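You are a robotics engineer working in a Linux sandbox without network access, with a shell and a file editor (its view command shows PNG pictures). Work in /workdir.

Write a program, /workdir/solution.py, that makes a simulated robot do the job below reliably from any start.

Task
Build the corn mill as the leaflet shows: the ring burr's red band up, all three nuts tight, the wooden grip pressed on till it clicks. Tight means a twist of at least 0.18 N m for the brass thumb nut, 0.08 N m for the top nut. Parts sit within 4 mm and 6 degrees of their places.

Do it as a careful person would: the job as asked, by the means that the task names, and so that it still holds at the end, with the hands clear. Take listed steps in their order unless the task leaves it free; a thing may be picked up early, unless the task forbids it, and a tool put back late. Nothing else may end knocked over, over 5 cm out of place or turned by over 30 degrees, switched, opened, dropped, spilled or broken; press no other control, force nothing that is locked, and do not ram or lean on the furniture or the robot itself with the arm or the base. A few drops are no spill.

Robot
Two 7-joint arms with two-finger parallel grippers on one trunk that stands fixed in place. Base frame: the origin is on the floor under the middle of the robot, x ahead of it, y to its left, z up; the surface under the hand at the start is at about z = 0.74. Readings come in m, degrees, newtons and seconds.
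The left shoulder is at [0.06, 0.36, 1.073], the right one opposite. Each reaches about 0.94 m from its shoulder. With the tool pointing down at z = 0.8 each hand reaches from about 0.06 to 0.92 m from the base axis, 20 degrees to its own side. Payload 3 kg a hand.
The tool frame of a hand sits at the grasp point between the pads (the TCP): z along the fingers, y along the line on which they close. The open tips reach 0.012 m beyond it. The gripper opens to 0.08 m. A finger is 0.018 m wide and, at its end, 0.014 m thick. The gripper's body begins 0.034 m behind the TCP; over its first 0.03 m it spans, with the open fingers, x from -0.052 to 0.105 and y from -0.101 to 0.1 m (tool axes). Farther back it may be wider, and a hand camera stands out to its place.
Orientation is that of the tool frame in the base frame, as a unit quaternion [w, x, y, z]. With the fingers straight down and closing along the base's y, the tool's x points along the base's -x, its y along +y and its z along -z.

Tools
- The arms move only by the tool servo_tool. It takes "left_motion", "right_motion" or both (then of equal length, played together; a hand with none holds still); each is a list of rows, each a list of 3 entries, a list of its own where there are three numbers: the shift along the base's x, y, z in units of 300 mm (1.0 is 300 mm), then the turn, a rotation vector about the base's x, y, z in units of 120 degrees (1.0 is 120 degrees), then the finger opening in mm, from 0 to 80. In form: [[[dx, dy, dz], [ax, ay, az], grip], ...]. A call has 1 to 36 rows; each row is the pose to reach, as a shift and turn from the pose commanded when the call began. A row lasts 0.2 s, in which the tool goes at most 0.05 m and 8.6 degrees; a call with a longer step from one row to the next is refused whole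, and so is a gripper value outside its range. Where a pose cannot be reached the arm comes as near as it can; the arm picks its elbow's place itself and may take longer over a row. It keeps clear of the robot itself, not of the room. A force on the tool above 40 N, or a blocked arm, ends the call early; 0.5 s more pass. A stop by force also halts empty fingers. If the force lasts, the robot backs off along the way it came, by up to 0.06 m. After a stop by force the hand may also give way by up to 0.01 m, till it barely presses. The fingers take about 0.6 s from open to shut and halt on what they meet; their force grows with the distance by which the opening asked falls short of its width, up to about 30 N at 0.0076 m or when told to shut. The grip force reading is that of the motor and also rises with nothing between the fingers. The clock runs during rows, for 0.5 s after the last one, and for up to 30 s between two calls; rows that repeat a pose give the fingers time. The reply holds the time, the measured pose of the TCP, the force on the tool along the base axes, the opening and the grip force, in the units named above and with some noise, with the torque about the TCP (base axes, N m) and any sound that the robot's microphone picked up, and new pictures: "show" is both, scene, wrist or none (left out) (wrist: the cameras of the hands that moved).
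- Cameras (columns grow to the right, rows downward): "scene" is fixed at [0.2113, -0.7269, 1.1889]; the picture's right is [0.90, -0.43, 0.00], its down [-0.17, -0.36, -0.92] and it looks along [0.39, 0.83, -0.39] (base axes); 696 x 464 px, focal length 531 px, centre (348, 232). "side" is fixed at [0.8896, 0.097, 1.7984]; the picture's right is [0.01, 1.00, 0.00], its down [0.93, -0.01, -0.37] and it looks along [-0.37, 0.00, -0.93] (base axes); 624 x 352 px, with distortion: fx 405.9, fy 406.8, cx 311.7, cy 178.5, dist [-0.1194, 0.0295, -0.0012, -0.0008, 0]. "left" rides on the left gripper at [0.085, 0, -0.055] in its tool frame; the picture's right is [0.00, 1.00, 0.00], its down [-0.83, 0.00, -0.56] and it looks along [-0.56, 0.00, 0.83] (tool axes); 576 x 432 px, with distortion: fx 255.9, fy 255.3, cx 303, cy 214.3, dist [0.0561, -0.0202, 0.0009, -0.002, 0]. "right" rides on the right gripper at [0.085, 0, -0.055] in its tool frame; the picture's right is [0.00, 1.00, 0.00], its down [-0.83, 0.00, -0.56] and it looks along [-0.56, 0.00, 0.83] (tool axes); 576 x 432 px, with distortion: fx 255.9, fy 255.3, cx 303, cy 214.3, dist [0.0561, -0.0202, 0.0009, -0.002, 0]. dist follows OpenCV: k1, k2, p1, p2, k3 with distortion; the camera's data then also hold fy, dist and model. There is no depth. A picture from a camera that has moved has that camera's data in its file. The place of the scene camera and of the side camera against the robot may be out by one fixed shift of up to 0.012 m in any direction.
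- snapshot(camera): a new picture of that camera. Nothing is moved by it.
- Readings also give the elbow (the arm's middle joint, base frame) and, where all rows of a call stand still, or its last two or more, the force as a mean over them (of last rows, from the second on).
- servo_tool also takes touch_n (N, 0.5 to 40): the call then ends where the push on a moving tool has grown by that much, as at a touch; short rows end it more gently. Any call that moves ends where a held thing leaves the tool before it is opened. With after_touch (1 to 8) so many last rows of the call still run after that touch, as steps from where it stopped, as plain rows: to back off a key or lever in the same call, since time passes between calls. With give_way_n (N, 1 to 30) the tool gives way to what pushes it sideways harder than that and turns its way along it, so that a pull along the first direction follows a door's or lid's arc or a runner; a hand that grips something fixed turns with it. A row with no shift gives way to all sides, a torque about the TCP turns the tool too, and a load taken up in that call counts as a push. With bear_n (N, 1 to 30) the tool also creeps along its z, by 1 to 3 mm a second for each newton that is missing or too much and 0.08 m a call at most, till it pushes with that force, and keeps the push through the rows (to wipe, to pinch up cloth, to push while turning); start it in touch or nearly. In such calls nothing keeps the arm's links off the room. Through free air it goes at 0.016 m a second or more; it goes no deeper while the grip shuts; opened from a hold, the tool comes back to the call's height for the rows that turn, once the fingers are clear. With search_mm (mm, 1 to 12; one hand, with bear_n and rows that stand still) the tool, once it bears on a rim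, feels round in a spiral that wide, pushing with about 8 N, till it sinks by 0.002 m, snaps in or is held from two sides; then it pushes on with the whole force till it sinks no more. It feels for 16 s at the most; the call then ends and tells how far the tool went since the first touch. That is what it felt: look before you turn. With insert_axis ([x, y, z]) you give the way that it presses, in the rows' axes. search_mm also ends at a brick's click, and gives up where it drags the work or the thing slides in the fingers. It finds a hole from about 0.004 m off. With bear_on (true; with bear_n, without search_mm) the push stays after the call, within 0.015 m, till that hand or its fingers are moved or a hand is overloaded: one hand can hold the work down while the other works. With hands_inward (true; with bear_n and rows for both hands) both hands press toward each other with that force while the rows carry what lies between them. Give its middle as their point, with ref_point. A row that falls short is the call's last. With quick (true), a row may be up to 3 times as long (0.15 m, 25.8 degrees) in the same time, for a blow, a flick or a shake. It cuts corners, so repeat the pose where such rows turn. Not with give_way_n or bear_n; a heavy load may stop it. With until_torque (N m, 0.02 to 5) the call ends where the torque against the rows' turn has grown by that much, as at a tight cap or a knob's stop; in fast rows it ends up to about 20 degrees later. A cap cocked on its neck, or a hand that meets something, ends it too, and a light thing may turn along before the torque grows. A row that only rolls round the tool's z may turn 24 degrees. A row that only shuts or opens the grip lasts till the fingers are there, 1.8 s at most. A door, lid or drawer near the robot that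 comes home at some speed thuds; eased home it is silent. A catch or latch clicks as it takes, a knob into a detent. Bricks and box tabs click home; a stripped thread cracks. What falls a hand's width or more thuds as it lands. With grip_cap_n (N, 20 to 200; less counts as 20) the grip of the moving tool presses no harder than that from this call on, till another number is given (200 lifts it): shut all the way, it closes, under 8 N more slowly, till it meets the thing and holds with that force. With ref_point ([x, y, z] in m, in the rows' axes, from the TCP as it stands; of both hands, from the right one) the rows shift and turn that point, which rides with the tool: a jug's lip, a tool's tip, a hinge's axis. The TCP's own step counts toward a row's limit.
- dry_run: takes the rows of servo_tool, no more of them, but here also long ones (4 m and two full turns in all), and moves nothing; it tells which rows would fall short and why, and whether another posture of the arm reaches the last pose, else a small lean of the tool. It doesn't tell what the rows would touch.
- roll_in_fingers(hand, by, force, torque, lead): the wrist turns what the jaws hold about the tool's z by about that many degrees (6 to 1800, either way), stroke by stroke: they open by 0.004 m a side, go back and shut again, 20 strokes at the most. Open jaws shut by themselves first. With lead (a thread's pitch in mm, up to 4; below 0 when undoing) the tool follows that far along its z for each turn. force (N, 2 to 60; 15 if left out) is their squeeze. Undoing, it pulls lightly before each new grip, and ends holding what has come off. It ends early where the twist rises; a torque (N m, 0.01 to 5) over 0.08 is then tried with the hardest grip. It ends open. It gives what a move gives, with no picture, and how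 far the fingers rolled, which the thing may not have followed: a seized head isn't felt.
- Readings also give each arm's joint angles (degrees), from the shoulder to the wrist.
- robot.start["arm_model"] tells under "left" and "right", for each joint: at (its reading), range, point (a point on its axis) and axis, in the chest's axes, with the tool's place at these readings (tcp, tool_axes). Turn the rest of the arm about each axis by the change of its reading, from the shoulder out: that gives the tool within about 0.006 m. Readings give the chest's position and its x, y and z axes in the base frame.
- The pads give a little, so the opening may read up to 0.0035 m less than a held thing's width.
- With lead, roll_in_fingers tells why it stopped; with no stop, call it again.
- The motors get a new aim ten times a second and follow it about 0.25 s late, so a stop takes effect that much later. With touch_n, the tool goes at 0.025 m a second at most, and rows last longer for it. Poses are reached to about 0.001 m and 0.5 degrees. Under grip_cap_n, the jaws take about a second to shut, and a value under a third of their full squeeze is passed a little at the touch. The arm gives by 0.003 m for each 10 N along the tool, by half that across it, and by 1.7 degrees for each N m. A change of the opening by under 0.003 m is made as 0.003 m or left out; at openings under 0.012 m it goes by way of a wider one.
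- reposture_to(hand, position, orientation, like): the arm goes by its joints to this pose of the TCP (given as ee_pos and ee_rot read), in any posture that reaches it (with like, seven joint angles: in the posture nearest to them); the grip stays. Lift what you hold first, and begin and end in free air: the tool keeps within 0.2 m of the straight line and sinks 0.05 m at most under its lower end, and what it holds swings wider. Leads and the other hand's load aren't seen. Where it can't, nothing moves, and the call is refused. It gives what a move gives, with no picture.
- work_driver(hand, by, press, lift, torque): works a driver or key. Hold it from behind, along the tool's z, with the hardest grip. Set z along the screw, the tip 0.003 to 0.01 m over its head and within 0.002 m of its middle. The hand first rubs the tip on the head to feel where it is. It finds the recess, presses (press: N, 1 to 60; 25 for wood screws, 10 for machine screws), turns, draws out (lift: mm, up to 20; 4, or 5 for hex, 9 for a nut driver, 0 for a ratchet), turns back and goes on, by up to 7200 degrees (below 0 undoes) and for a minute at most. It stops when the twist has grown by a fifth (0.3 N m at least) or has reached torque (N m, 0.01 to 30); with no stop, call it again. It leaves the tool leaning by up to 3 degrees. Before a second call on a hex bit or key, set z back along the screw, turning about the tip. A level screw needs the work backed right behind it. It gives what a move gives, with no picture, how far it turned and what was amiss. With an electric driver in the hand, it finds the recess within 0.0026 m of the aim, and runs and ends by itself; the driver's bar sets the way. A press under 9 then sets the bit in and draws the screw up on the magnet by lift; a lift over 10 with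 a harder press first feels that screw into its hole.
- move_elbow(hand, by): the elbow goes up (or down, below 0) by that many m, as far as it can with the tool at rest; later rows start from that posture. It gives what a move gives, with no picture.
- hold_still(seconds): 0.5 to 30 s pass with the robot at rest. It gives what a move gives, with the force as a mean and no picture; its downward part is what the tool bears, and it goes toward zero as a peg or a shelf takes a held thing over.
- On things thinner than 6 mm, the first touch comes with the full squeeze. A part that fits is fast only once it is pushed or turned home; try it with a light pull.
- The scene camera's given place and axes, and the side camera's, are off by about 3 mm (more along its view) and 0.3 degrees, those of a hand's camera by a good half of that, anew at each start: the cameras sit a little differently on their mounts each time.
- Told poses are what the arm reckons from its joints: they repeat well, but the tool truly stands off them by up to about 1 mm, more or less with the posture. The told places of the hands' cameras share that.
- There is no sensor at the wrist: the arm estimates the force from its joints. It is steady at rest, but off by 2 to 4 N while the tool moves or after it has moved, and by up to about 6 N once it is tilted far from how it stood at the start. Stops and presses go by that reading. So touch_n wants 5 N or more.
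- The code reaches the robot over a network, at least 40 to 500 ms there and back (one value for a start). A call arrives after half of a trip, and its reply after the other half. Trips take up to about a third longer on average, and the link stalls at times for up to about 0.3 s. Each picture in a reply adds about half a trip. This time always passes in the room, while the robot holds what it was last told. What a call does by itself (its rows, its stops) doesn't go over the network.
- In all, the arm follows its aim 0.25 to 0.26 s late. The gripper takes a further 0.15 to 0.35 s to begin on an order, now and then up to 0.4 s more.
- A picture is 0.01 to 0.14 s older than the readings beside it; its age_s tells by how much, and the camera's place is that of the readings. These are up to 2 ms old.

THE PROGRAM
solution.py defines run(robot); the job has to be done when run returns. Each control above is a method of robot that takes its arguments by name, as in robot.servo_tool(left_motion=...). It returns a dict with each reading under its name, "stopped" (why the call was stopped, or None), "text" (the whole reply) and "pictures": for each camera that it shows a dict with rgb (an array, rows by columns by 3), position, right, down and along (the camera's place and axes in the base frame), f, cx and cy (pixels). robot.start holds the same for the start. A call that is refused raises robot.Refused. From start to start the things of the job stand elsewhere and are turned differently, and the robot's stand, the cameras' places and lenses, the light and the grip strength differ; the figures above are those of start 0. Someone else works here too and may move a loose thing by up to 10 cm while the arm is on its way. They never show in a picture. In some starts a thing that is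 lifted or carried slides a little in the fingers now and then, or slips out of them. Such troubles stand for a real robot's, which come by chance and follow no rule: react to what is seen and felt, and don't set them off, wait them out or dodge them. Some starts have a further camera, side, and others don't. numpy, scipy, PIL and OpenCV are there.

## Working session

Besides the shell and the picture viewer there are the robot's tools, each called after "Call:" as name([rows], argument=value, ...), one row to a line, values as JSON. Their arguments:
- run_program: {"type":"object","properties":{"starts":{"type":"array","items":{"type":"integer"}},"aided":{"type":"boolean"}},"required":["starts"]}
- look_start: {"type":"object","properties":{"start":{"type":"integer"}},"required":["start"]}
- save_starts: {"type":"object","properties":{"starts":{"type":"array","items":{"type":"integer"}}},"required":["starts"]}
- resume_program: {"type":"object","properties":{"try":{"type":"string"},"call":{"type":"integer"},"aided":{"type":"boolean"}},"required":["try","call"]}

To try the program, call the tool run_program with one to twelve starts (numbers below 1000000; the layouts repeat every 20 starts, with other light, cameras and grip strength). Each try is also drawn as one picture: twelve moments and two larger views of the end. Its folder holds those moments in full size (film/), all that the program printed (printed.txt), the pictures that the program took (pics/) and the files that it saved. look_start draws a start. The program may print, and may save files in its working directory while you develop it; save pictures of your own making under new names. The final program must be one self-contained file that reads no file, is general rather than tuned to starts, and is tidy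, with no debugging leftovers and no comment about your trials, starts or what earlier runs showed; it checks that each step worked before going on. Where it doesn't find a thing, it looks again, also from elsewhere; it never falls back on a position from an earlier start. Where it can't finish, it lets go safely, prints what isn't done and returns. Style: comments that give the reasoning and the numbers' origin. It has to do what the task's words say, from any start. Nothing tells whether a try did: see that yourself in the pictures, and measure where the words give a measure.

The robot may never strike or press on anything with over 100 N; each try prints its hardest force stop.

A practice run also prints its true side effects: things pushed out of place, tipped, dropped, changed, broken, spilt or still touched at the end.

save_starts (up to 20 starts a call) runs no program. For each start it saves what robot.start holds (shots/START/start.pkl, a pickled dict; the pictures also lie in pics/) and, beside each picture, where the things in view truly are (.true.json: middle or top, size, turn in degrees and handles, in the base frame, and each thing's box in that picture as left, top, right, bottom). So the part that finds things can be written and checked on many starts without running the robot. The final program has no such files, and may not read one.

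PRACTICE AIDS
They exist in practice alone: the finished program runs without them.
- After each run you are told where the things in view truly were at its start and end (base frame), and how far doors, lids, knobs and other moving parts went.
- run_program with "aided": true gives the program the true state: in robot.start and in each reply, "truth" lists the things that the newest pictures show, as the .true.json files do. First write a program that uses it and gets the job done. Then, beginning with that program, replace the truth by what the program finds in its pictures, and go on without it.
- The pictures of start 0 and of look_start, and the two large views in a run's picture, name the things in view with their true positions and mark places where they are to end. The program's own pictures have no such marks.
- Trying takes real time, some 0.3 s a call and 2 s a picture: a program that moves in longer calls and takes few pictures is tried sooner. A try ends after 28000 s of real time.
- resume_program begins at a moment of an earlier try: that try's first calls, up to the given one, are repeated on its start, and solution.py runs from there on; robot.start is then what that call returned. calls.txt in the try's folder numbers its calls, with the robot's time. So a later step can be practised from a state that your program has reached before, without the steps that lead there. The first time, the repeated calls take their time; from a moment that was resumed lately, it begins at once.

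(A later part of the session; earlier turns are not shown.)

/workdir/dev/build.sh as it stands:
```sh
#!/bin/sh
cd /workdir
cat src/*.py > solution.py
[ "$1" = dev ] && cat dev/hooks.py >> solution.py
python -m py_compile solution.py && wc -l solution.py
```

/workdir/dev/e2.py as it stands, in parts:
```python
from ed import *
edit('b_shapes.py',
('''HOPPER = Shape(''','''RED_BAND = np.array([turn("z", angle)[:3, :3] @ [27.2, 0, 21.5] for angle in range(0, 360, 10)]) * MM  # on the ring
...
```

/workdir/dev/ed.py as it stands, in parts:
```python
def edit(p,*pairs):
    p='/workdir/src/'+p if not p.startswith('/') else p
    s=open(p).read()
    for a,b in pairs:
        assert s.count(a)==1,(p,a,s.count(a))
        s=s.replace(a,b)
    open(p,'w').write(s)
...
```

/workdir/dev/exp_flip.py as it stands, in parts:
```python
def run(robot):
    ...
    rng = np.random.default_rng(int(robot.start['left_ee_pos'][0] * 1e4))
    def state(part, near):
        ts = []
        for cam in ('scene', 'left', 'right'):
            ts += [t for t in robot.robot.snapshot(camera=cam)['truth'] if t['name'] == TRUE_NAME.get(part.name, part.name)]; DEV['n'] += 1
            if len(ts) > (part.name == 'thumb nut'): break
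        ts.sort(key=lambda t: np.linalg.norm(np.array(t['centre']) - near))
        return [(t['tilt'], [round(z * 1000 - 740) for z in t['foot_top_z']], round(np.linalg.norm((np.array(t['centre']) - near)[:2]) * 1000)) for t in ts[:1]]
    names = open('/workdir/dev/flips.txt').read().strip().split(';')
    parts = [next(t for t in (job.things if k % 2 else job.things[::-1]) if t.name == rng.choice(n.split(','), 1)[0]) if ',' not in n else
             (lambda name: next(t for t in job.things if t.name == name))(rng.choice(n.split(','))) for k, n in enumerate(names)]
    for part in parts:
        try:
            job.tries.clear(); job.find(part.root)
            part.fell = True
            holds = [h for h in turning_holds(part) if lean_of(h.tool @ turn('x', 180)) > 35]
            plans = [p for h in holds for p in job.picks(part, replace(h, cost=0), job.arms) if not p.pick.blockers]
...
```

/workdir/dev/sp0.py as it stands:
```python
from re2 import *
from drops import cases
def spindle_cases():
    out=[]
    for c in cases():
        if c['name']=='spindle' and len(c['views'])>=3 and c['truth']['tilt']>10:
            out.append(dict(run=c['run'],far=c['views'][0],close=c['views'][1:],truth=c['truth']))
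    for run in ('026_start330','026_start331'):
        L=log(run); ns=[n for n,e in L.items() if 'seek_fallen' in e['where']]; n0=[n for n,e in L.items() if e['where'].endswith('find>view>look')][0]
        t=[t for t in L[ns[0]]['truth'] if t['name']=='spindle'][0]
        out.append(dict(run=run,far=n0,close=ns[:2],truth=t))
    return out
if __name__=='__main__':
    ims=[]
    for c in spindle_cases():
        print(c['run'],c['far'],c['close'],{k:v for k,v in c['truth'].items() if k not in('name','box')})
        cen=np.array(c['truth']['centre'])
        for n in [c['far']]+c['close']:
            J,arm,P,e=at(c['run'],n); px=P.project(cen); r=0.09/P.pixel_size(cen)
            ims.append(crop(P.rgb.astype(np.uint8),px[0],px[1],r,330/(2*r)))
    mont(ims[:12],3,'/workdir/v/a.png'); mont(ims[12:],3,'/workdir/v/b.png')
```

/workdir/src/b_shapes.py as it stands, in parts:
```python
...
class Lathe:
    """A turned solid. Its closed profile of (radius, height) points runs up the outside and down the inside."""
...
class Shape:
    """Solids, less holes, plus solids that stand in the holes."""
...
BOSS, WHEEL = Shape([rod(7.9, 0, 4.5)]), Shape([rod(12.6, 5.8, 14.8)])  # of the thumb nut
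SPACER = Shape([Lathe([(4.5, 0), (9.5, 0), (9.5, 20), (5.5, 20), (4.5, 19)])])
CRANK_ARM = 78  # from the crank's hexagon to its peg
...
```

View /workdir/v/a.png

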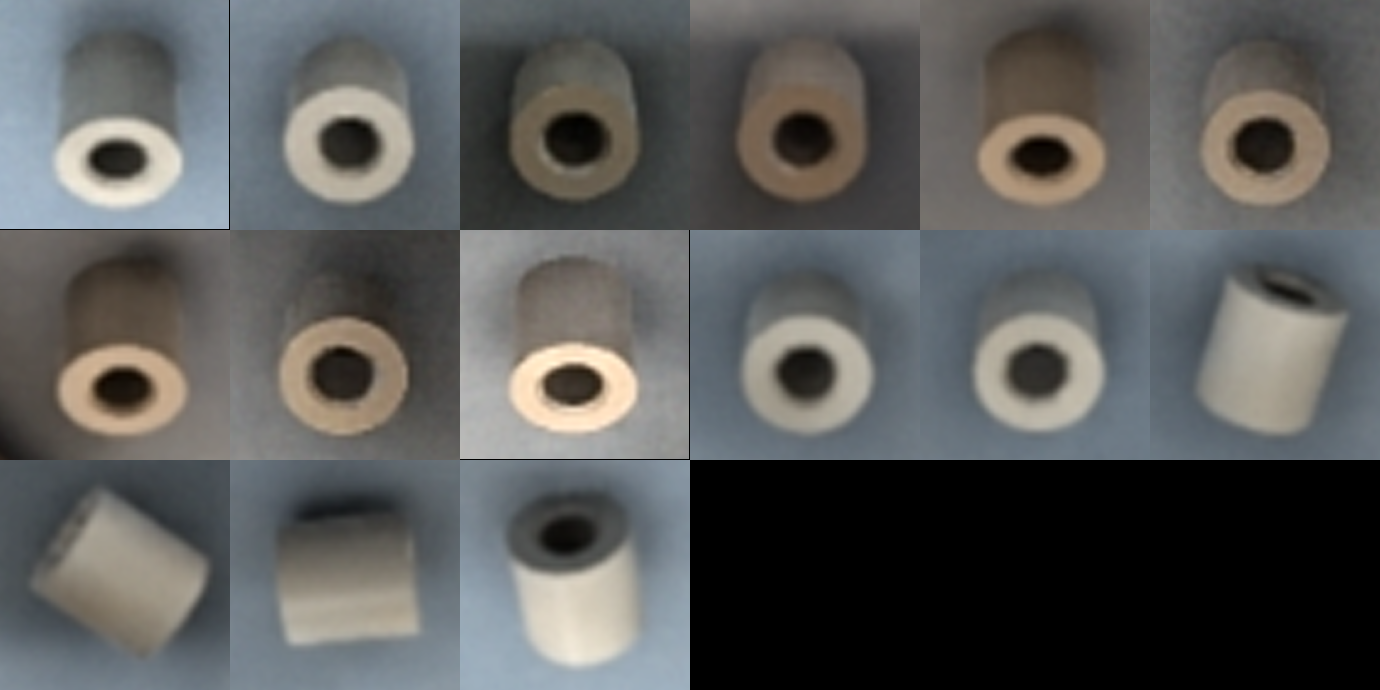

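```bash
cd /workdir/dev; cat > /tmp/e3.py <<'EOF'
import sys; sys.path.insert(0,'/workdir/dev')
from ed import *
edit('b_shapes.py',("SPACER = Shape([Lathe([(4.5, 0), (9.5, 0), (9.5, 20), (5.5, 20), (4.5, 19)])])","SPACER = Shape([Lathe([(5.5, 0), (9.5, 0), (9.5, 20), (5.5, 20), (4.5, 19), (4.5, 1)])])  # its two ends are alike"))
EOF
python /tmp/e3.py; ./build.sh dev; cat t24.py; grep -n "examine" ../runs/046_start372/notes.txt | head -2 | cut -c1-250;  python n.py 046_start372 39 70 | cut -c1-170 | grep -v "view>" | head -20
```

```text
2522 solution.py
from sp0 import *
C=[(c['run'],c['far'],c['close'],'spindle',c['truth']) for c in spindle_cases()]
for run,far,close in (('030_start351',79,(87,92,100)),('030_start352',87,(93,98,103)),('032_start352',87,(95,103,111))):
    C.append((run,far,close,'spindle',[t for t in log(run)[far]['truth'] if t['name']=='spindle'][0]))
C+=[(c['run'],c['views'][0],c['views'][1:],c['name'],c['truth']) for c in cases() if len(c['views'])>=3 and c['name'] not in('spindle','crank','drawer','bridge') and c['truth']['tilt']>10]
for run,far,close,name,t in C[int(sys.argv[1])::2]:
    J,arm,P0,e=at(run,far); pics=[at(run,n)[2] for n in close]+[P0]; cen=np.array(t['centre'])
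    part=min((x for x in J.things if x.name==name),key=lambda x:np.linalg.norm(x.pose[:3,3]-cen))
    if name=='spindle': part.tint=(0.03,-0.04)
    w=part.waists; part.waists=[1]; part.lose(); part.fell=True; sp=J.eyes.spots(part,[P0]); d=[round(np.linalg.norm((s-cen)[:2])/MM) for s in sp]
    M=[]; m0=J.eyes.merit
    def merit(t,p,f): v=m0(t,p,f); M.append((v,f)); return v
    J.eyes.merit=merit
    J.eyes.examine(part,sp[int(np.argmin(d[:4]))],pics); v,f=M[-1]
    print(run,name,len(w),t['tilt'],d[:4],'LOST' if part.lost else 'ok','merit %.2f'%v,'err',((apply(f.pose,part.shape.middle)-cen)/MM).round(),'lean %.0f'%lean_of(f.pose),flush=True)
75:      examine [ 342.2 -280.4  747.4] thumb nut [ 245.5 -180.9   18.1] yaw -113.8 lean 158.4 ERR[-1.6 -3.4  6.8]!! truetilt 90 trueyaw 26.0 fell True ['0.36/222', '0.37/223', '0.38/223', '0.33/225', '0.37/222', '0.33/217', '0.29/340', '0.33/335', '
108:      examine [ 340.2 -275.8  747.4] thumb nut [ 251.4 -175.0   12.5] yaw -63.8 lean 89.9 ERR[ 0.3 -1.6  8.1]!! truetilt 90 trueyaw 26.0 fell True ['0.33/233', '0.32/227', '0.33/229', '0.34/222', '0.37/237', '0.51/226', '0.31/337', '0.31/345', '0
 search thumb nut LOST [250.2 -174.4 0.0] yaw -65.1 ERR[5.7 2.4 3.0]!! truetilt 90 trueyaw 26.0
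 search took 0s
 examine [342.2 -280.4 747.4] thumb nut [245.5 -180.9 18.1] yaw -113.8 lean 158.4 ERR[-1.6 -3.4 6.8]!! truetilt 90 trueyaw 26.0 fell True ['0.36/222', '0.37/223', '0.38/2
 PLAN thumb nut left hold 5 cost 20.1
#64 t152 surround>set_grip l p[213.5 -146.2 110.8] yaw -44 lean 10 F[-0.7 0.8 -0.2] w39.0
 search thumb nut LOST [245.5 -180.9 18.1] yaw -113.8 lean 158.4 ERR[-1.6 -3.4 6.8]!! truetilt 90 trueyaw 26.0
 search took 0s
 confirm thumb nut LOST [245.5 -180.9 18.1] yaw -113.8 lean 158.4 ERR[-1.6 -3.4 6.8]!! truetilt 90 trueyaw 26.0 sup 0.21/106 0.21/102 (0.4s)
 confirm top nut [202.7 -135.5 0.0] yaw 91.0 ERR[-0.1 -1.0 0.0] trueyaw 87.0 sup 0.64/199 (0.0s)
PRINT Trouble: the thumb nut isn't where it was.
#68 t164 serv recover l p[242.4 -180.0 230.4] yaw -16 lean 30 F[-0.6 0.7 -0.2] w39.0 {'touch_n': 15}
```

```bash
cd /workdir/dev; ./build.sh; awk 'length>120' ../solution.py; (timeout 400 python t24.py 0 > /tmp/a0.txt 2>&1 &) ; timeout 300 python mock.py 16 3 2>&1 | tail -8; sleep 20; cat /tmp/a0.txt
```

```text
2380 solution.py
16 sim 507 calls 302 cpu 88 >drawer:16 ASIDE:crank
3 sim 508 calls 303 cpu 80 >drawer:15 ASIDE:spacer bridge:r0+4
025_start320 spindle 0 83 [17, 115, 186, 243] ok merit 0.63 err [-0. -1.  1.] lean 82
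025_start324 spindle 0 102 [10, 191, 326, 116] ok merit 0.49 err [-0. -1.  0.] lean 103
026_start330 spindle 3 92 [27, 199, 305, 588] ok merit 0.34 err [ 2. -2. -5.] lean 92
030_start351 spindle 5 92 [43, 35, 342, 220] ok merit 0.42 err [-0. -1. -1.] lean 92
032_start352 spindle 5 92 [35, 132, 168, 248] ok merit 0.33 err [ 0. -0. -4.] lean 91
025_start321 grip 0 88 [1, 97, 229, 185] ok merit 0.56 err [-0.  1. -1.] lean 86
025_start322 grip 0 88 [4, 267, 126, 129] ok merit 0.66 err [-0.  0. -1.] lean 88
025_start324 grip 0 88 [6, 114, 376, 313] ok merit 0.63 err [ 0. -1. -1.] lean 89
025_start326 ring burr 0 90 [9, 91, 179, 528] ok merit 0.87 err [ 0. -0. -2.] lean 90
```

```bash
cd /workdir/dev; cp ../solution.py solution_047.py; cp -r ../src src_047
tail -5 ../solution.py
```

```text
            print(f"Stopped, as {trouble}. Not done: {', '.join(name for name, _ in steps[number:])}.")
            break
    else:
        print("The mill is built.")
    job.clear_hands()
```

Call:
run_program(starts=[401,402,403,404,405,406,407,408,409,410,416,417])

```text
start 401: the program ran to its end; ended at 1716 s after 757 calls; force stops 1, the hardest at 40 N; side effects: none; picture: runs/047_start401/film.png
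truly, at the start (base frame, m): mill body middle [0.458, 0.007, 0.82], turned -91.0 degrees; meal drawer middle [0.293, 0.251, 0.758], turned 83.0 degrees; spindle middle [0.486, 0.219, 0.818], turned -90.0 degrees; cone burr middle [0.424, 0.468, 0.754], turned 38.0 degrees; ring burr middle [0.581, 0.278, 0.754], turned 139.0 degrees; copper hopper middle [0.293, 0.437, 0.765], turned 152.0 degrees; bridge middle [0.529, -0.229, 0.746], turned 9.0 degrees; spacer middle [0.53, 0.142, 0.75], turned -107.0 degrees; crank middle [0.296, 0.033, 0.751], turned 138.0 degrees; brass thumb nut middle [0.315, -0.11, 0.747], turned -178.0 degrees; brass thumb nut middle [0.309, 0.127, 0.747], turned 132.0 degrees; top nut middle [0.609, -0.16, 0.75], turned 163.0 degrees; wooden grip middle [0.404, -0.208, 0.756], turned -22.0 degrees; mill leaflet middle [0.764, 0.002, 0.873], turned -85.0 degrees; peg block middle [0.486, 0.219, 0.75], turned -90.0 degrees
truly, at the end (base frame, m): mill body middle [0.457, 0.007, 0.82], turned -91.0 degrees; meal drawer middle [0.455, 0.007, 0.772], turned -91.0 degrees; spindle middle [0.48, 0.006, 0.862], turned -103.0 degrees; cone burr middle [0.48, 0.007, 0.823], turned 29.0 degrees; ring burr middle [0.48, 0.006, 0.821], turned 94.0 degrees; copper hopper middle [0.479, 0.005, 0.852], turned -176.0 degrees; bridge middle [0.479, 0.007, 0.884], turned 88.0 degrees; spacer middle [0.479, 0.006, 0.9], turned 119.0 degrees; crank middle [0.478, -0.033, 0.919], turned -92.0 degrees; brass thumb nut middle [0.479, -0.057, 0.897], turned 96.0 degrees; brass thumb nut middle [0.481, 0.071, 0.897], turned 16.0 degrees; top nut middle [0.48, 0.006, 0.931], turned 135.0 degrees; wooden grip middle [0.477, -0.073, 0.932], turned -22.0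 degrees
Trouble: the crank slipped out of the fingers.
Trouble: the right arm was stopped on its way: stopped (right hand): the force on the tool passed its limit at 40 N (the readings are from after the stop); the commanded pose is now the measured one.
The mill is built.

start 402: the program ran to its end; ended at 1690 s after 755 calls; force stops 2, the hardest at 40 N; side effects: none; picture: runs/047_start402/film.png
truly, at the start (base frame, m): mill body middle [0.406, -0.009, 0.82], turned -91.0 degrees; meal drawer middle [0.339, 0.179, 0.758], turned -71.0 degrees; spindle middle [0.496, 0.136, 0.818], turned -97.0 degrees; cone burr middle [0.504, 0.263, 0.754], turned 67.0 degrees; ring burr middle [0.56, 0.339, 0.754], turned -98.0 degrees; copper hopper middle [0.379, 0.322, 0.765], turned 179.0 degrees; bridge middle [0.57, -0.27, 0.746], turned -148.0 degrees; spacer middle [0.231, -0.155, 0.75], turned -178.0 degrees; crank middle [0.392, -0.173, 0.751], turned -179.0 degrees; brass thumb nut middle [0.454, -0.264, 0.747], turned 28.0 degrees; brass thumb nut middle [0.242, -0.05, 0.747], turned -37.0 degrees; top nut middle [0.283, -0.285, 0.75], turned 64.0 degrees; wooden grip middle [0.385, -0.237, 0.756], turned 137.0 degrees; mill leaflet middle [0.715, 0.036, 0.873], turned -108.0 degrees; peg block middle [0.496, 0.136, 0.75], turned -97.0 degrees
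truly, at the end (base frame, m): mill body middle [0.4, -0.013, 0.82], turned -91.0 degrees; meal drawer middle [0.397, -0.014, 0.772], turned -91.0 degrees; spindle middle [0.422, -0.014, 0.862], turned -164.0 degrees; cone burr middle [0.422, -0.014, 0.823], turned 83.0 degrees; ring burr middle [0.422, -0.013, 0.821], turned -99.0 degrees; copper hopper middle [0.422, -0.012, 0.852], turned 90.0 degrees; bridge middle [0.421, -0.013, 0.884], turned -91.0 degrees; spacer middle [0.422, -0.014, 0.9], turned 36.0 degrees; crank middle [0.42, -0.054, 0.919], turned -92.0 degrees; brass thumb nut middle [0.423, 0.051, 0.897], turned -128.0 degrees; brass thumb nut middle [0.421, -0.077, 0.897], turned 36.0 degrees; top nut middle [0.422, -0.015, 0.931], turned 79.0 degrees; wooden grip middle [0.419, -0.094, 0.932], turned 152.0 degrees
The mill is built.

start 403: the program ran to its end; ended at 1471 s after 698 calls; force stops 0; side effects: none; picture: runs/047_start403/film.png
truly, at the start (base frame, m): mill body middle [0.552, -0.12, 0.82], turned 84.0 degrees; meal drawer middle [0.448, 0.108, 0.758], turned -67.0 degrees; spindle middle [0.667, 0.102, 0.818], turned -72.0 degrees; cone burr middle [0.708, 0.009, 0.754], turned -158.0 degrees; ring burr middle [0.655, 0.249, 0.754], turned 133.0 degrees; copper hopper middle [0.483, 0.283, 0.765], turned 157.0 degrees; bridge middle [0.783, -0.329, 0.746], turned -168.0 degrees; spacer middle [0.684, -0.087, 0.75], turned -171.0 degrees; crank middle [0.63, -0.458, 0.751], turned 119.0 degrees; brass thumb nut middle [0.377, -0.086, 0.747], turned 60.0 degrees; brass thumb nut middle [0.407, -0.256, 0.747], turned -71.0 degrees; top nut middle [0.325, -0.025, 0.75], turned 67.0 degrees; wooden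 grip middle [0.394, -0.404, 0.756], turned 1.0 degrees; peg block middle [0.667, 0.102, 0.75], turned -72.0 degrees
truly, at the end (base frame, m): mill body middle [0.551, -0.12, 0.82], turned 84.0 degrees; meal drawer middle [0.554, -0.12, 0.772], turned 84.0 degrees; spindle middle [0.529, -0.117, 0.862], turned -107.0 degrees; cone burr middle [0.529, -0.117, 0.823], turned 16.0 degrees; ring burr middle [0.529, -0.118, 0.821], turned -84.0 degrees; copper hopper middle [0.529, -0.119, 0.852], turned -63.0 degrees; bridge middle [0.53, -0.117, 0.884], turned -96.0 degrees; spacer middle [0.53, -0.116, 0.9], turned 62.0 degrees; crank middle [0.533, -0.077, 0.919], turned 84.0 degrees; brass thumb nut middle [0.536, -0.054, 0.897], turned 34.0 degrees; brass thumb nut middle [0.522, -0.181, 0.897], turned 146.0 degrees; top nut middle [0.529, -0.116, 0.931], turned -14.0 degrees; wooden grip middle [0.537, -0.037, 0.932], turned -34.0 degrees
The mill is built.

start 404: the program ran to its end; ended at 1458 s after 643 calls; force stops 0; side effects: none; picture: runs/047_start404/film.png
truly, at the start (base frame, m): mill body middle [0.458, 0.06, 0.82], turned -95.0 degrees; meal drawer middle [0.343, 0.338, 0.758], turned 85.0 degrees; spindle middle [0.539, 0.212, 0.818], turned -85.0 degrees; cone burr middle [0.454, 0.342, 0.754], turned 160.0 degrees; ring burr middle [0.591, 0.431, 0.754], turned -126.0 degrees; copper hopper middle [0.376, 0.498, 0.765], turned 122.0 degrees; bridge middle [0.677, -0.204, 0.746], turned -71.0 degrees; spacer middle [0.567, -0.157, 0.75], turned -114.0 degrees; crank middle [0.449, -0.181, 0.751], turned 88.0 degrees; brass thumb nut middle [0.278, 0.017, 0.747], turned -8.0 degrees; brass thumb nut middle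 [0.275, 0.114, 0.747], turned -51.0 degrees; top nut middle [0.293, -0.182, 0.75], turned -19.0 degrees; wooden grip middle [0.575, -0.096, 0.756], turned -176.0 degrees; peg block middle [0.539, 0.212, 0.75], turned -85.0 degrees; mill leaflet middle [0.745, 0.149, 0.873], turned -84.0 degrees
truly, at the end (base frame, m): mill body middle [0.458, 0.06, 0.82], turned -94.0 degrees; meal drawer middle [0.455, 0.06, 0.772], turned -95.0 degrees; spindle middle [0.48, 0.058, 0.862], turned -164.0 degrees; cone burr middle [0.48, 0.058, 0.823], turned 85.0 degrees; ring burr middle [0.48, 0.058, 0.821], turned -175.0 degrees; copper hopper middle [0.48, 0.059, 0.852], turned 53.0 degrees; bridge middle [0.48, 0.059, 0.884], turned -95.0 degrees; spacer middle [0.48, 0.058, 0.9], turned -71.0 degrees; crank middle [0.477, 0.018, 0.919], turned -94.0 degrees; brass thumb nut middle [0.485, 0.122, 0.897], turned -111.0 degrees; brass thumb nut middle [0.475, -0.006, 0.897], turned -41.0 degrees; top nut middle [0.48, 0.058, 0.931], turned -40.0 degrees; wooden grip middle [0.474, -0.021, 0.932], turned -165.0 degrees; roller middle [0.518, -0.74, 0.763], turned 0.0 degrees
The mill is built.

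start 405: the program ran to its end; ended at 1502 s after 673 calls; force stops 0; side effects: none; picture: runs/047_start405/film.png
truly, at the start (base frame, m): mill body middle [0.412, 0.09, 0.82], turned -84.0 degrees; meal drawer middle [0.299, 0.245, 0.758], turned -92.0 degrees; spindle middle [0.472, 0.273, 0.818], turned -56.0 degrees; cone burr middle [0.56, 0.242, 0.754], turned -155.0 degrees; ring burr middle [0.418, 0.446, 0.754], turned -138.0 degrees; copper hopper middle [0.29, 0.432, 0.765], turned 96.0 degrees; bridge middle [0.568, 0.035, 0.746], turned -111.0 degrees; spacer middle [0.593, 0.177, 0.75], turned 83.0 degrees; crank middle [0.464, -0.076, 0.751], turned 97.0 degrees; brass thumb nut middle [0.264, 0.008, 0.747], turned -56.0 degrees; brass thumb nut middle [0.238, -0.083, 0.747], turned 141.0 degrees; top nut middle [0.365, -0.283, 0.75], turned -53.0 degrees; wooden grip middle [0.402, -0.193, 0.756], turned -77.0 degrees; peg block middle [0.472, 0.273, 0.75], turned -56.0 degrees; mill leaflet middle [0.736, 0.063, 0.873], turned -89.0 degrees
truly, at the end (base frame, m): mill body middle [0.41, 0.09, 0.82], turned -85.0 degrees; meal drawer middle [0.408, 0.089, 0.772], turned -85.0 degrees; spindle middle [0.432, 0.091, 0.862], turned -98.0 degrees; cone burr middle [0.432, 0.091, 0.823], turned 82.0 degrees; ring burr middle [0.433, 0.092, 0.821], turned -147.0 degrees; copper hopper middle [0.432, 0.092, 0.852], turned 38.0 degrees; bridge middle [0.432, 0.092, 0.884], turned -85.0 degrees; spacer middle [0.431, 0.091, 0.9], turned -73.0 degrees; crank middle [0.434, 0.051, 0.919], turned -86.0 degrees; brass thumb nut middle [0.439, 0.028, 0.897], turned 4.0 degrees; brass thumb nut middle [0.427, 0.155, 0.897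], turned 40.0 degrees; top nut middle [0.431, 0.09, 0.931], turned -136.0 degrees; wooden grip middle [0.437, 0.011, 0.932], turned -28.0 degrees; roller middle [0.518, -0.74, 0.763], turned 0.0 degrees
The mill is built.

start 406: the program ran to its end; ended at 1599 s after 734 calls; force stops 0; side effects: none; picture: runs/047_start406/film.png
truly, at the start (base frame, m): mill body middle [0.414, -0.063, 0.82], turned -88.0 degrees; meal drawer middle [0.302, 0.105, 0.758], turned -73.0 degrees; spindle middle [0.48, 0.124, 0.818], turned -79.0 degrees; cone burr middle [0.564, 0.021, 0.754], turned -174.0 degrees; ring burr middle [0.456, 0.213, 0.754], turned -105.0 degrees; copper hopper middle [0.328, 0.324, 0.765], turned -146.0 degrees; bridge middle [0.493, -0.219, 0.746], turned 8.0 degrees; spacer middle [0.236, -0.03, 0.75], turned -76.0 degrees; crank middle [0.538, -0.362, 0.751], turned 54.0 degrees; brass thumb nut middle [0.462, -0.413, 0.747], turned -109.0 degrees; brass thumb nut middle [0.28, -0.13, 0.747], turned 107.0 degrees; top nut middle [0.303, -0.322, 0.75], turned 100.0 degrees; wooden grip middle [0.31, -0.217, 0.756], turned -175.0 degrees; peg block middle [0.48, 0.124, 0.75], turned -79.0 degrees; mill leaflet middle [0.766, -0.117, 0.873], turned -85.0 degrees
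truly, at the end (base frame, m): mill body middle [0.412, -0.061, 0.82], turned -87.0 degrees; meal drawer middle [0.41, -0.062, 0.772], turned -87.0 degrees; spindle middle [0.435, -0.06, 0.862], turned -37.0 degrees; cone burr middle [0.435, -0.06, 0.822], turned 35.0 degrees; ring burr middle [0.434, -0.061, 0.821], turned 107.0 degrees; copper hopper middle [0.434, -0.06, 0.852], turned 152.0 degrees; bridge middle [0.434, -0.059, 0.884], turned -88.0 degrees; spacer middle [0.435, -0.06, 0.9], turned 179.0 degrees; crank middle [0.437, -0.1, 0.919], turned -87.0 degrees; brass thumb nut middle [0.438, -0.124, 0.897], turned 28.0 degrees; brass thumb nut middle [0.432, 0.004, 0.897], turned 42.0 degrees; top nut middle [0.435, -0.06, 0.931], turned 16.0 degrees; wooden grip middle [0.439, -0.139, 0.933], turned 175.0 degrees; mustard powder tin middle [0.338, 0.87, 0.749], turned -90.0 degrees
Trouble: the spindle slipped out of the fingers.
Trouble: the bridge slipped out of the fingers.
The mill is built.

start 407: the program ran to its end; ended at 1517 s after 759 calls; force stops 0; side effects: none; picture: runs/047_start407/film.png
truly, at the start (base frame, m): mill body middle [0.494, 0.071, 0.82], turned 1.0 degrees; meal drawer middle [0.566, 0.345, 0.758], turned 90.0 degrees; spindle middle [0.461, 0.219, 0.818], turned -96.0 degrees; cone burr middle [0.632, 0.254, 0.754], turned -106.0 degrees; ring burr middle [0.683, 0.414, 0.754], turned 103.0 degrees; copper hopper middle [0.389, 0.402, 0.765], turned 144.0 degrees; bridge middle [0.632, -0.154, 0.746], turned -50.0 degrees; spacer middle [0.473, -0.385, 0.75], turned -130.0 degrees; crank middle [0.508, -0.249, 0.751], turned -97.0 degrees; brass thumb nut middle [0.331, -0.049,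 0.747], turned -38.0 degrees; brass thumb nut middle [0.635, 0.068, 0.747], turned 164.0 degrees; top nut middle [0.499, -0.163, 0.75], turned -41.0 degrees; wooden grip middle [0.443, -0.057, 0.756], turned -1.0 degrees; peg block middle [0.461, 0.219, 0.75], turned -96.0 degrees; mill leaflet middle [0.873, 0.085, 0.873], turned -91.0 degrees
truly, at the end (base frame, m): mill body middle [0.494, 0.07, 0.82], turned 2.0 degrees; meal drawer middle [0.495, 0.067, 0.772], turned 2.0 degrees; spindle middle [0.494, 0.093, 0.862], turned -131.0 degrees; cone burr middle [0.494, 0.093, 0.823], turned 109.0 degrees; ring burr middle [0.494, 0.093, 0.821], turned -32.0 degrees; copper hopper middle [0.493, 0.094, 0.852], turned 171.0 degrees; bridge middle [0.494, 0.092, 0.884], turned 1.0 degrees; spacer middle [0.495, 0.092, 0.9], turned 105.0 degrees; crank middle [0.535, 0.093, 0.919], turned 1.0 degrees; brass thumb nut middle [0.558, 0.095, 0.897], turned 56.0 degrees; brass thumb nut middle [0.43, 0.09, 0.897], turned -109.0 degrees; top nut middle [0.495, 0.093, 0.931], turned -32.0 degrees; wooden grip middle [0.574, 0.094, 0.932], turned 119.0 degrees
Trouble: the ring burr slipped out of the fingers.
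Trouble: the hopper isn't where it was.
The mill is built.

start 408: the program ran to its end; ended at 1461 s after 697 calls; force stops 0; side effects: none; picture: runs/047_start408/film.png
truly, at the start (base frame, m): mill body middle [0.421, -0.03, 0.82], turned -90.0 degrees; meal drawer middle [0.398, 0.16, 0.758], turned -148.0 degrees; spindle middle [0.54, 0.142, 0.818], turned -77.0 degrees; cone burr middle [0.576, 0.303, 0.754], turned -12.0 degrees; ring burr middle [0.646, 0.197, 0.754], turned -127.0 degrees; copper hopper middle [0.339, 0.347, 0.765], turned -45.0 degrees; bridge middle [0.361, -0.364, 0.746], turned -166.0 degrees; spacer middle [0.249, -0.163, 0.75], turned 112.0 degrees; crank middle [0.267, -0.035, 0.751], turned -41.0 degrees; brass thumb nut middle [0.345, -0.215, 0.747], turned 112.0 degrees; brass thumb nut middle [0.31, -0.278, 0.747], turned -167.0 degrees; top nut middle [0.446, -0.162, 0.75], turned -26.0 degrees; wooden grip middle [0.438, -0.235, 0.756], turned 88.0 degrees; peg block middle [0.54, 0.142, 0.75], turned -77.0 degrees; mill leaflet middle [0.689, -0.138, 0.873], turned -96.0 degrees
truly, at the end (base frame, m): mill body middle [0.42, -0.03, 0.82], turned -90.0 degrees; meal drawer middle [0.417, -0.03, 0.772], turned -90.0 degrees; spindle middle [0.441, -0.031, 0.862], turned -162.0 degrees; cone burr middle [0.442, -0.031, 0.823], turned 6.0 degrees; ring burr middle [0.442, -0.031, 0.821], turned -158.0 degrees; copper hopper middle [0.442, -0.03, 0.852], turned 16.0 degrees; bridge middle [0.441, -0.03, 0.884], turned -90.0 degrees; spacer middle [0.44, -0.031, 0.9], turned -125.0 degrees; crank middle [0.439, -0.071, 0.919], turned -91.0 degrees; brass thumb nut middle [0.443, 0.033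, 0.897], turned -13.0 degrees; brass thumb nut middle [0.442, -0.095, 0.897], turned -162.0 degrees; top nut middle [0.44, -0.031, 0.931], turned 31.0 degrees; wooden grip middle [0.438, -0.11, 0.932], turned 86.0 degrees
Trouble: the spacer isn't where it was.
The mill is built.

start 409: the program ran to its end; ended at 1848 s after 747 calls; force stops 0; side effects: none; picture: runs/047_start409/film.png
truly, at the start (base frame, m): mill body middle [0.47, 0.047, 0.82], turned 177.0 degrees; meal drawer middle [0.28, 0.145, 0.758], turned -28.0 degrees; spindle middle [0.419, 0.217, 0.818], turned -69.0 degrees; cone burr middle [0.412, 0.38, 0.754], turned 106.0 degrees; ring burr middle [0.594, 0.215, 0.754], turned 92.0 degrees; copper hopper middle [0.286, 0.385, 0.765], turned 136.0 degrees; bridge middle [0.47, -0.228, 0.746], turned 14.0 degrees; spacer middle [0.251, -0.141, 0.75], turned -58.0 degrees; crank middle [0.634, -0.247, 0.751], turned -104.0 degrees; brass thumb nut middle [0.561, -0.139, 0.747], turned 40.0 degrees; brass thumb nut middle [0.51, -0.105, 0.747], turned -56.0 degrees; top nut middle [0.371, -0.31, 0.75], turned 20.0 degrees; wooden grip middle [0.371, -0.409, 0.756], turned 28.0 degrees; peg block middle [0.419, 0.217, 0.75], turned -69.0 degrees; mill leaflet middle [0.759, 0.042, 0.873], turned -91.0 degrees
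truly, at the end (base frame, m): mill body middle [0.469, 0.048, 0.82], turned 175.0 degrees; meal drawer middle [0.468, 0.051, 0.772], turned 175.0 degrees; spindle middle [0.467, 0.026, 0.862], turned -73.0 degrees; cone burr middle [0.467, 0.026, 0.823], turned -65.0 degrees; ring burr middle [0.467, 0.025, 0.821], turned 12.0 degrees; copper hopper middle [0.468, 0.025, 0.852], turned -4.0 degrees; bridge middle [0.468, 0.027, 0.884], turned -5.0 degrees; spacer middle [0.467, 0.026, 0.9], turned 72.0 degrees; crank middle [0.428, 0.029, 0.919], turned 176.0 degrees; brass thumb nut middle [0.403, 0.031, 0.897], turned 55.0 degrees; brass thumb nut middle [0.531, 0.021, 0.897], turned 99.0 degrees; top nut middle [0.467, 0.026, 0.931], turned -89.0 degrees; wooden grip middle [0.388, 0.032, 0.932], turned -107.0 degrees
Trouble: the drawer isn't where it was.
The mill is built.

start 410: the program ran to its end; ended at 1398 s after 703 calls; force stops 0; side effects: none; picture: runs/047_start410/film.png
truly, at the start (base frame, m): mill body middle [0.417, -0.025, 0.82], turned 116.0 degrees; meal drawer middle [0.302, 0.19, 0.758], turned -92.0 degrees; spindle middle [0.513, 0.154, 0.818], turned -76.0 degrees; cone burr middle [0.469, 0.368, 0.754], turned -165.0 degrees; ring burr middle [0.574, 0.271, 0.754], turned 4.0 degrees; copper hopper middle [0.306, 0.328, 0.765], turned 74.0 degrees; bridge middle [0.553, -0.379, 0.746], turned 18.0 degrees; spacer middle [0.507, -0.246, 0.75], turned 84.0 degrees; crank middle [0.548, -0.255, 0.751], turned -90.0 degrees; brass thumb nut middle [0.248, -0.02, 0.747], turned -97.0 degrees; brass thumb nut middle [0.413, -0.199, 0.747], turned -179.0 degrees; top nut middle [0.287, -0.287, 0.75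], turned 78.0 degrees; wooden grip middle [0.333, -0.21, 0.756], turned 129.0 degrees; mill leaflet middle [0.742, -0.109, 0.873], turned -90.0 degrees; peg block middle [0.513, 0.154, 0.75], turned -76.0 degrees
truly, at the end (base frame, m): mill body middle [0.416, -0.025, 0.82], turned 116.0 degrees; meal drawer middle [0.419, -0.024, 0.772], turned 116.0 degrees; spindle middle [0.396, -0.034, 0.862], turned -74.0 degrees; cone burr middle [0.396, -0.035, 0.823], turned -137.0 degrees; ring burr middle [0.396, -0.035, 0.821], turned 14.0 degrees; copper hopper middle [0.397, -0.034, 0.852], turned 51.0 degrees; bridge middle [0.397, -0.035, 0.884], turned 116.0 degrees; spacer middle [0.396, -0.034, 0.9], turned 72.0 degrees; crank middle [0.379, 0.001, 0.919], turned 116.0 degrees; brass thumb nut middle [0.424, -0.092, 0.897], turned 100.0 degrees; brass thumb nut middle [0.368, 0.023, 0.897], turned 61.0 degrees; top nut middle [0.397, -0.034, 0.931], turned 149.0 degrees; wooden grip middle [0.361, 0.037, 0.932], turned 155.0 degrees
Trouble: the crank isn't where it was.
The mill is built.

start 416: the program ran to its end; ended at 1497 s after 721 calls; force stops 0; side effects: none; picture: runs/047_start416/film.png
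truly, at the start (base frame, m): mill body middle [0.421, 0.02, 0.82], turned -90.0 degrees; meal drawer middle [0.379, 0.205, 0.758], turned -91.0 degrees; spindle middle [0.503, 0.198, 0.818], turned -69.0 degrees; cone burr middle [0.48, 0.325, 0.754], turned 10.0 degrees; ring burr middle [0.25, 0.171, 0.754], turned -66.0 degrees; copper hopper middle [0.371, 0.41, 0.765], turned 108.0 degrees; bridge middle [0.491, -0.279, 0.746], turned 139.0 degrees; spacer middle [0.213, -0.137, 0.75], turned -17.0 degrees; crank middle [0.253, 0.017, 0.751], turned 42.0 degrees; brass thumb nut middle [0.489, -0.372, 0.747], turned 99.0 degrees; brass thumb nut middle [0.449, -0.12, 0.747], turned 178.0 degrees; top nut middle [0.563, -0.165, 0.75], turned 104.0 degrees; wooden grip middle [0.564, -0.059, 0.756], turned 146.0 degrees; mill leaflet middle [0.715, 0.056, 0.873], turned -87.0 degrees; peg block middle [0.503, 0.198, 0.75], turned -69.0 degrees
truly, at the end (base frame, m): mill body middle [0.42, 0.02, 0.82], turned -90.0 degrees; meal drawer middle [0.418, 0.019, 0.772], turned -90.0 degrees; spindle middle [0.442, 0.019, 0.862], turned 19.0 degrees; cone burr middle [0.442, 0.019, 0.823], turned -39.0 degrees; ring burr middle [0.442, 0.02, 0.821], turned 50.0 degrees; copper hopper middle [0.442, 0.02, 0.852], turned 154.0 degrees; bridge middle [0.442, 0.02, 0.884], turned -91.0 degrees; spacer middle [0.442, 0.019, 0.9], turned 148.0 degrees; crank middle [0.442, -0.021, 0.919], turned -90.0 degrees; brass thumb nut middle [0.442, -0.044, 0.897], turned -120.0 degrees; brass thumb nut middle [0.443, 0.084, 0.897], turned -8.0 degrees; top nut middle [0.441, 0.019, 0.931], turned 115.0 degrees; wooden grip middle [0.442, -0.06, 0.932], turned 146.0 degrees
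Trouble: the ring burr isn't where it was.
Trouble: no free way for the right arm.
The mill is built.

start 417: the program ran to its end; ended at 1442 s after 695 calls; force stops 0; side effects: none; picture: runs/047_start417/film.png
truly, at the start (base frame, m): mill body middle [0.525, 0.025, 0.82], turned -92.0 degrees; meal drawer middle [0.322, 0.108, 0.758], turned -107.0 degrees; spindle middle [0.447, 0.193, 0.818], turned -81.0 degrees; cone burr middle [0.46, 0.407, 0.754], turned -37.0 degrees; ring burr middle [0.63, 0.337, 0.754], turned -21.0 degrees; copper hopper middle [0.32, 0.348, 0.765], turned 69.0 degrees; bridge middle [0.479, -0.41, 0.746], turned 122.0 degrees; spacer middle [0.499, -0.156, 0.75], turned -58.0 degrees; crank middle [0.351, -0.424, 0.751], turned -16.0 degrees; brass thumb nut middle [0.234, -0.035, 0.747], turned 36.0 degrees; brass thumb nut middle [0.301, -0.057, 0.747], turned -109.0 degrees; top nut middle [0.386, -0.056, 0.75], turned 0.0 degrees; wooden grip middle [0.26, -0.181, 0.756], turned 93.0 degrees; mill leaflet middle [0.755, 0.032, 0.873], turned -89.0 degrees; peg block middle [0.447, 0.193, 0.75], turned -81.0 degrees
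truly, at the end (base frame, m): mill body middle [0.524, 0.025, 0.82], turned -92.0 degrees; meal drawer middle [0.521, 0.025, 0.772], turned -92.0 degrees; spindle middle [0.546, 0.025, 0.862], turned -162.0 degrees; cone burr middle [0.546, 0.025, 0.823], turned 147.0 degrees; ring burr middle [0.547, 0.025, 0.821], turned 123.0 degrees; copper hopper middle [0.547, 0.024, 0.852], turned -5.0 degrees; bridge middle [0.545, 0.025, 0.884], turned -92.0 degrees; spacer middle [0.546, 0.024, 0.9], turned -61.0 degrees; crank middle [0.544, -0.015, 0.919], turned -92.0 degrees; brass thumb nut middle [0.549, 0.088, 0.897], turned -124.0 degrees; brass thumb nut middle [0.544, -0.04, 0.897], turned 9.0 degrees; top nut middle [0.546, 0.025, 0.931], turned 59.0 degrees; wooden grip middle [0.543, -0.054, 0.933], turned 107.0 degrees
The mill is built.
```

```bash
cd /workdir/dev; cat nut.py; ls ../runs/047_start401 ../runs/047_start401/film; head -3 ../runs/047_start401/calls.txt | cut -c1-300; grep -n -i "limit\|left the tool" ../runs/047_start40[12]/calls.txt | cut -c1-260
```

```text
import sys; from re2 import *
for run in sys.argv[1:]:
    prev=None; out=[]; first=None
    for n,e in log(run).items():
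        T={t['name']:t for t in e['truth'] or []}
        ref='spindle' if 'spindle' in T else 'cone burr'
        if 'top nut' in T and ref in T and 0.9<T['top nut']['centre'][2]<0.94:
            r=wrap(T['top nut']['yaw']-T[ref]['yaw'])
            if first is None: first=(r,ref)
            r=(n,T['top nut']['yaw'],2160-wrap(r-first[0]))
            if prev is None or r[1:]!=prev[1:]: out.append('#%d:%.0f'%(n,r[2]))
            prev=r
    print(run,first,' '.join(out))
../runs/047_start401:
calls.txt
film
film.png
pics
printed.txt
solution.py

../runs/047_start401/film:
00_0s.png
01_50s.png
02_103s.png
03_166s.png
04_234s.png
05_367s.png
06_509s.png
07_864s.png
08_1031s.png
09_1231s.png
10_1513s.png
11_1716s.png
1 1.2 s servo_tool
2 3.2 s reposture_to
3 4.4 s servo_tool
```

View /workdir/runs/047_start401/film.png

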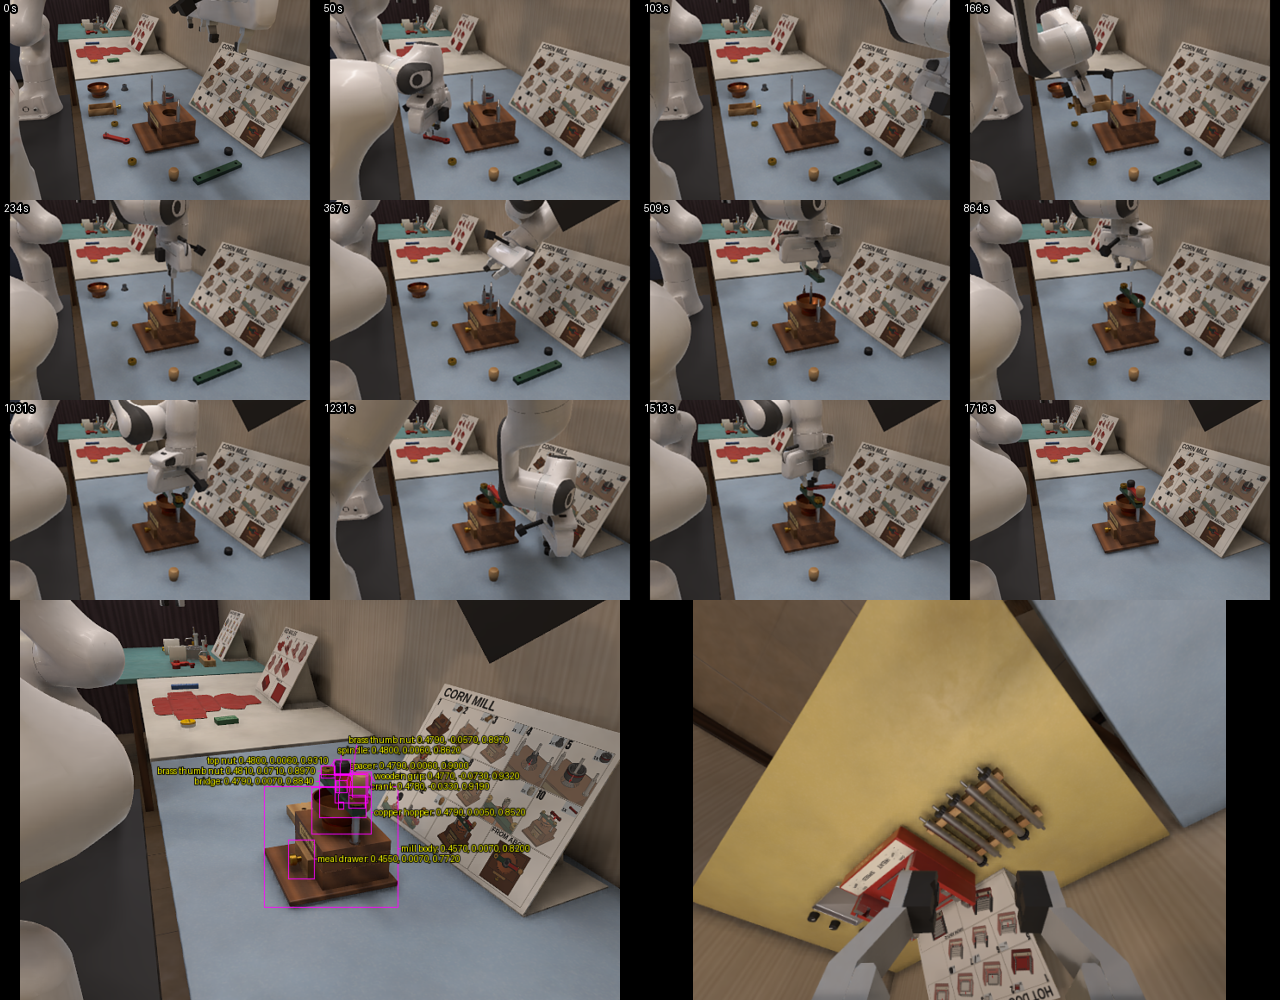

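```bash
cd /workdir/dev; ./build.sh dev
```

```text
2522 solution.py
```

Call:
run_program(starts=[401,402], aided=true)

```text
start 401: the program ran to its end; ended at 1460 s after 669 calls; force stops 0; side effects: none; picture: runs/048_start401/film.png
truly, at the start (base frame, m): mill body middle [0.458, 0.007, 0.82], turned -91.0 degrees; meal drawer middle [0.293, 0.251, 0.758], turned 83.0 degrees; spindle middle [0.486, 0.219, 0.818], turned -90.0 degrees; cone burr middle [0.424, 0.468, 0.754], turned 38.0 degrees; ring burr middle [0.581, 0.278, 0.754], turned 139.0 degrees; copper hopper middle [0.293, 0.437, 0.765], turned 152.0 degrees; bridge middle [0.529, -0.229, 0.746], turned 9.0 degrees; spacer middle [0.53, 0.142, 0.75], turned -107.0 degrees; crank middle [0.296, 0.033, 0.751], turned 138.0 degrees; brass thumb nut middle [0.315, -0.11, 0.747], turned -178.0 degrees; brass thumb nut middle [0.309, 0.127, 0.747], turned 132.0 degrees; top nut middle [0.609, -0.16, 0.75], turned 163.0 degrees; wooden grip middle [0.404, -0.208, 0.756], turned -22.0 degrees; mill leaflet middle [0.764, 0.002, 0.873], turned -85.0 degrees; peg block middle [0.486, 0.219, 0.75], turned -90.0 degrees
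truly, at the end (base frame, m): mill body middle [0.459, 0.008, 0.82], turned -91.0 degrees; meal drawer middle [0.456, 0.007, 0.772], turned -91.0 degrees; spindle middle [0.481, 0.007, 0.862], turned -100.0 degrees; cone burr middle [0.482, 0.007, 0.823], turned -34.0 degrees; ring burr middle [0.481, 0.007, 0.821], turned 98.0 degrees; copper hopper middle [0.482, 0.008, 0.852], turned 76.0 degrees; bridge middle [0.481, 0.007, 0.884], turned 89.0 degrees; spacer middle [0.481, 0.006, 0.9], turned -166.0 degrees; crank middle [0.481, -0.034, 0.919], turned -89.0 degrees; brass thumb nut middle [0.481, -0.057, 0.897], turned 117.0 degrees; brass thumb nut middle [0.482, 0.071, 0.897], turned -7.0 degrees; top nut middle [0.481, 0.006, 0.931], turned -128.0 degrees; wooden grip middle [0.482, -0.073, 0.932], turned -19.0 degrees
#22 Trouble: the drawer isn't where it was.
#667 The mill is built.

start 402: the program ran to its end; ended at 1607 s after 747 calls; force stops 0; side effects: none; picture: runs/048_start402/film.png
truly, at the start (base frame, m): mill body middle [0.406, -0.009, 0.82], turned -91.0 degrees; meal drawer middle [0.339, 0.179, 0.758], turned -71.0 degrees; spindle middle [0.496, 0.136, 0.818], turned -97.0 degrees; cone burr middle [0.504, 0.263, 0.754], turned 67.0 degrees; ring burr middle [0.56, 0.339, 0.754], turned -98.0 degrees; copper hopper middle [0.379, 0.322, 0.765], turned 179.0 degrees; bridge middle [0.57, -0.27, 0.746], turned -148.0 degrees; spacer middle [0.231, -0.155, 0.75], turned -178.0 degrees; crank middle [0.392, -0.173, 0.751], turned -179.0 degrees; brass thumb nut middle [0.454, -0.264, 0.747], turned 28.0 degrees; brass thumb nut middle [0.242, -0.05, 0.747], turned -37.0 degrees; top nut middle [0.283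, -0.285, 0.75], turned 64.0 degrees; wooden grip middle [0.385, -0.237, 0.756], turned 137.0 degrees; mill leaflet middle [0.715, 0.036, 0.873], turned -108.0 degrees; peg block middle [0.496, 0.136, 0.75], turned -97.0 degrees
truly, at the end (base frame, m): mill body middle [0.406, -0.009, 0.82], turned -91.0 degrees; meal drawer middle [0.403, -0.01, 0.772], turned -91.0 degrees; spindle middle [0.428, -0.009, 0.862], turned -161.0 degrees; cone burr middle [0.428, -0.01, 0.823], turned 78.0 degrees; ring burr middle [0.427, -0.009, 0.821], turned -100.0 degrees; copper hopper middle [0.427, -0.009, 0.852], turned 115.0 degrees; bridge middle [0.427, -0.009, 0.884], turned -91.0 degrees; spacer middle [0.427, -0.01, 0.9], turned -30.0 degrees; crank middle [0.427, -0.049, 0.919], turned -91.0 degrees; brass thumb nut middle [0.43, 0.054, 0.897], turned -130.0 degrees; brass thumb nut middle [0.426, -0.074, 0.897], turned 28.0 degrees; top nut middle [0.427, -0.01, 0.931], turned 76.0 degrees; wooden grip middle [0.426, -0.089, 0.932], turned 154.0 degrees
#209 Trouble: the bridge isn't where it was.
#745 The mill is built.
```

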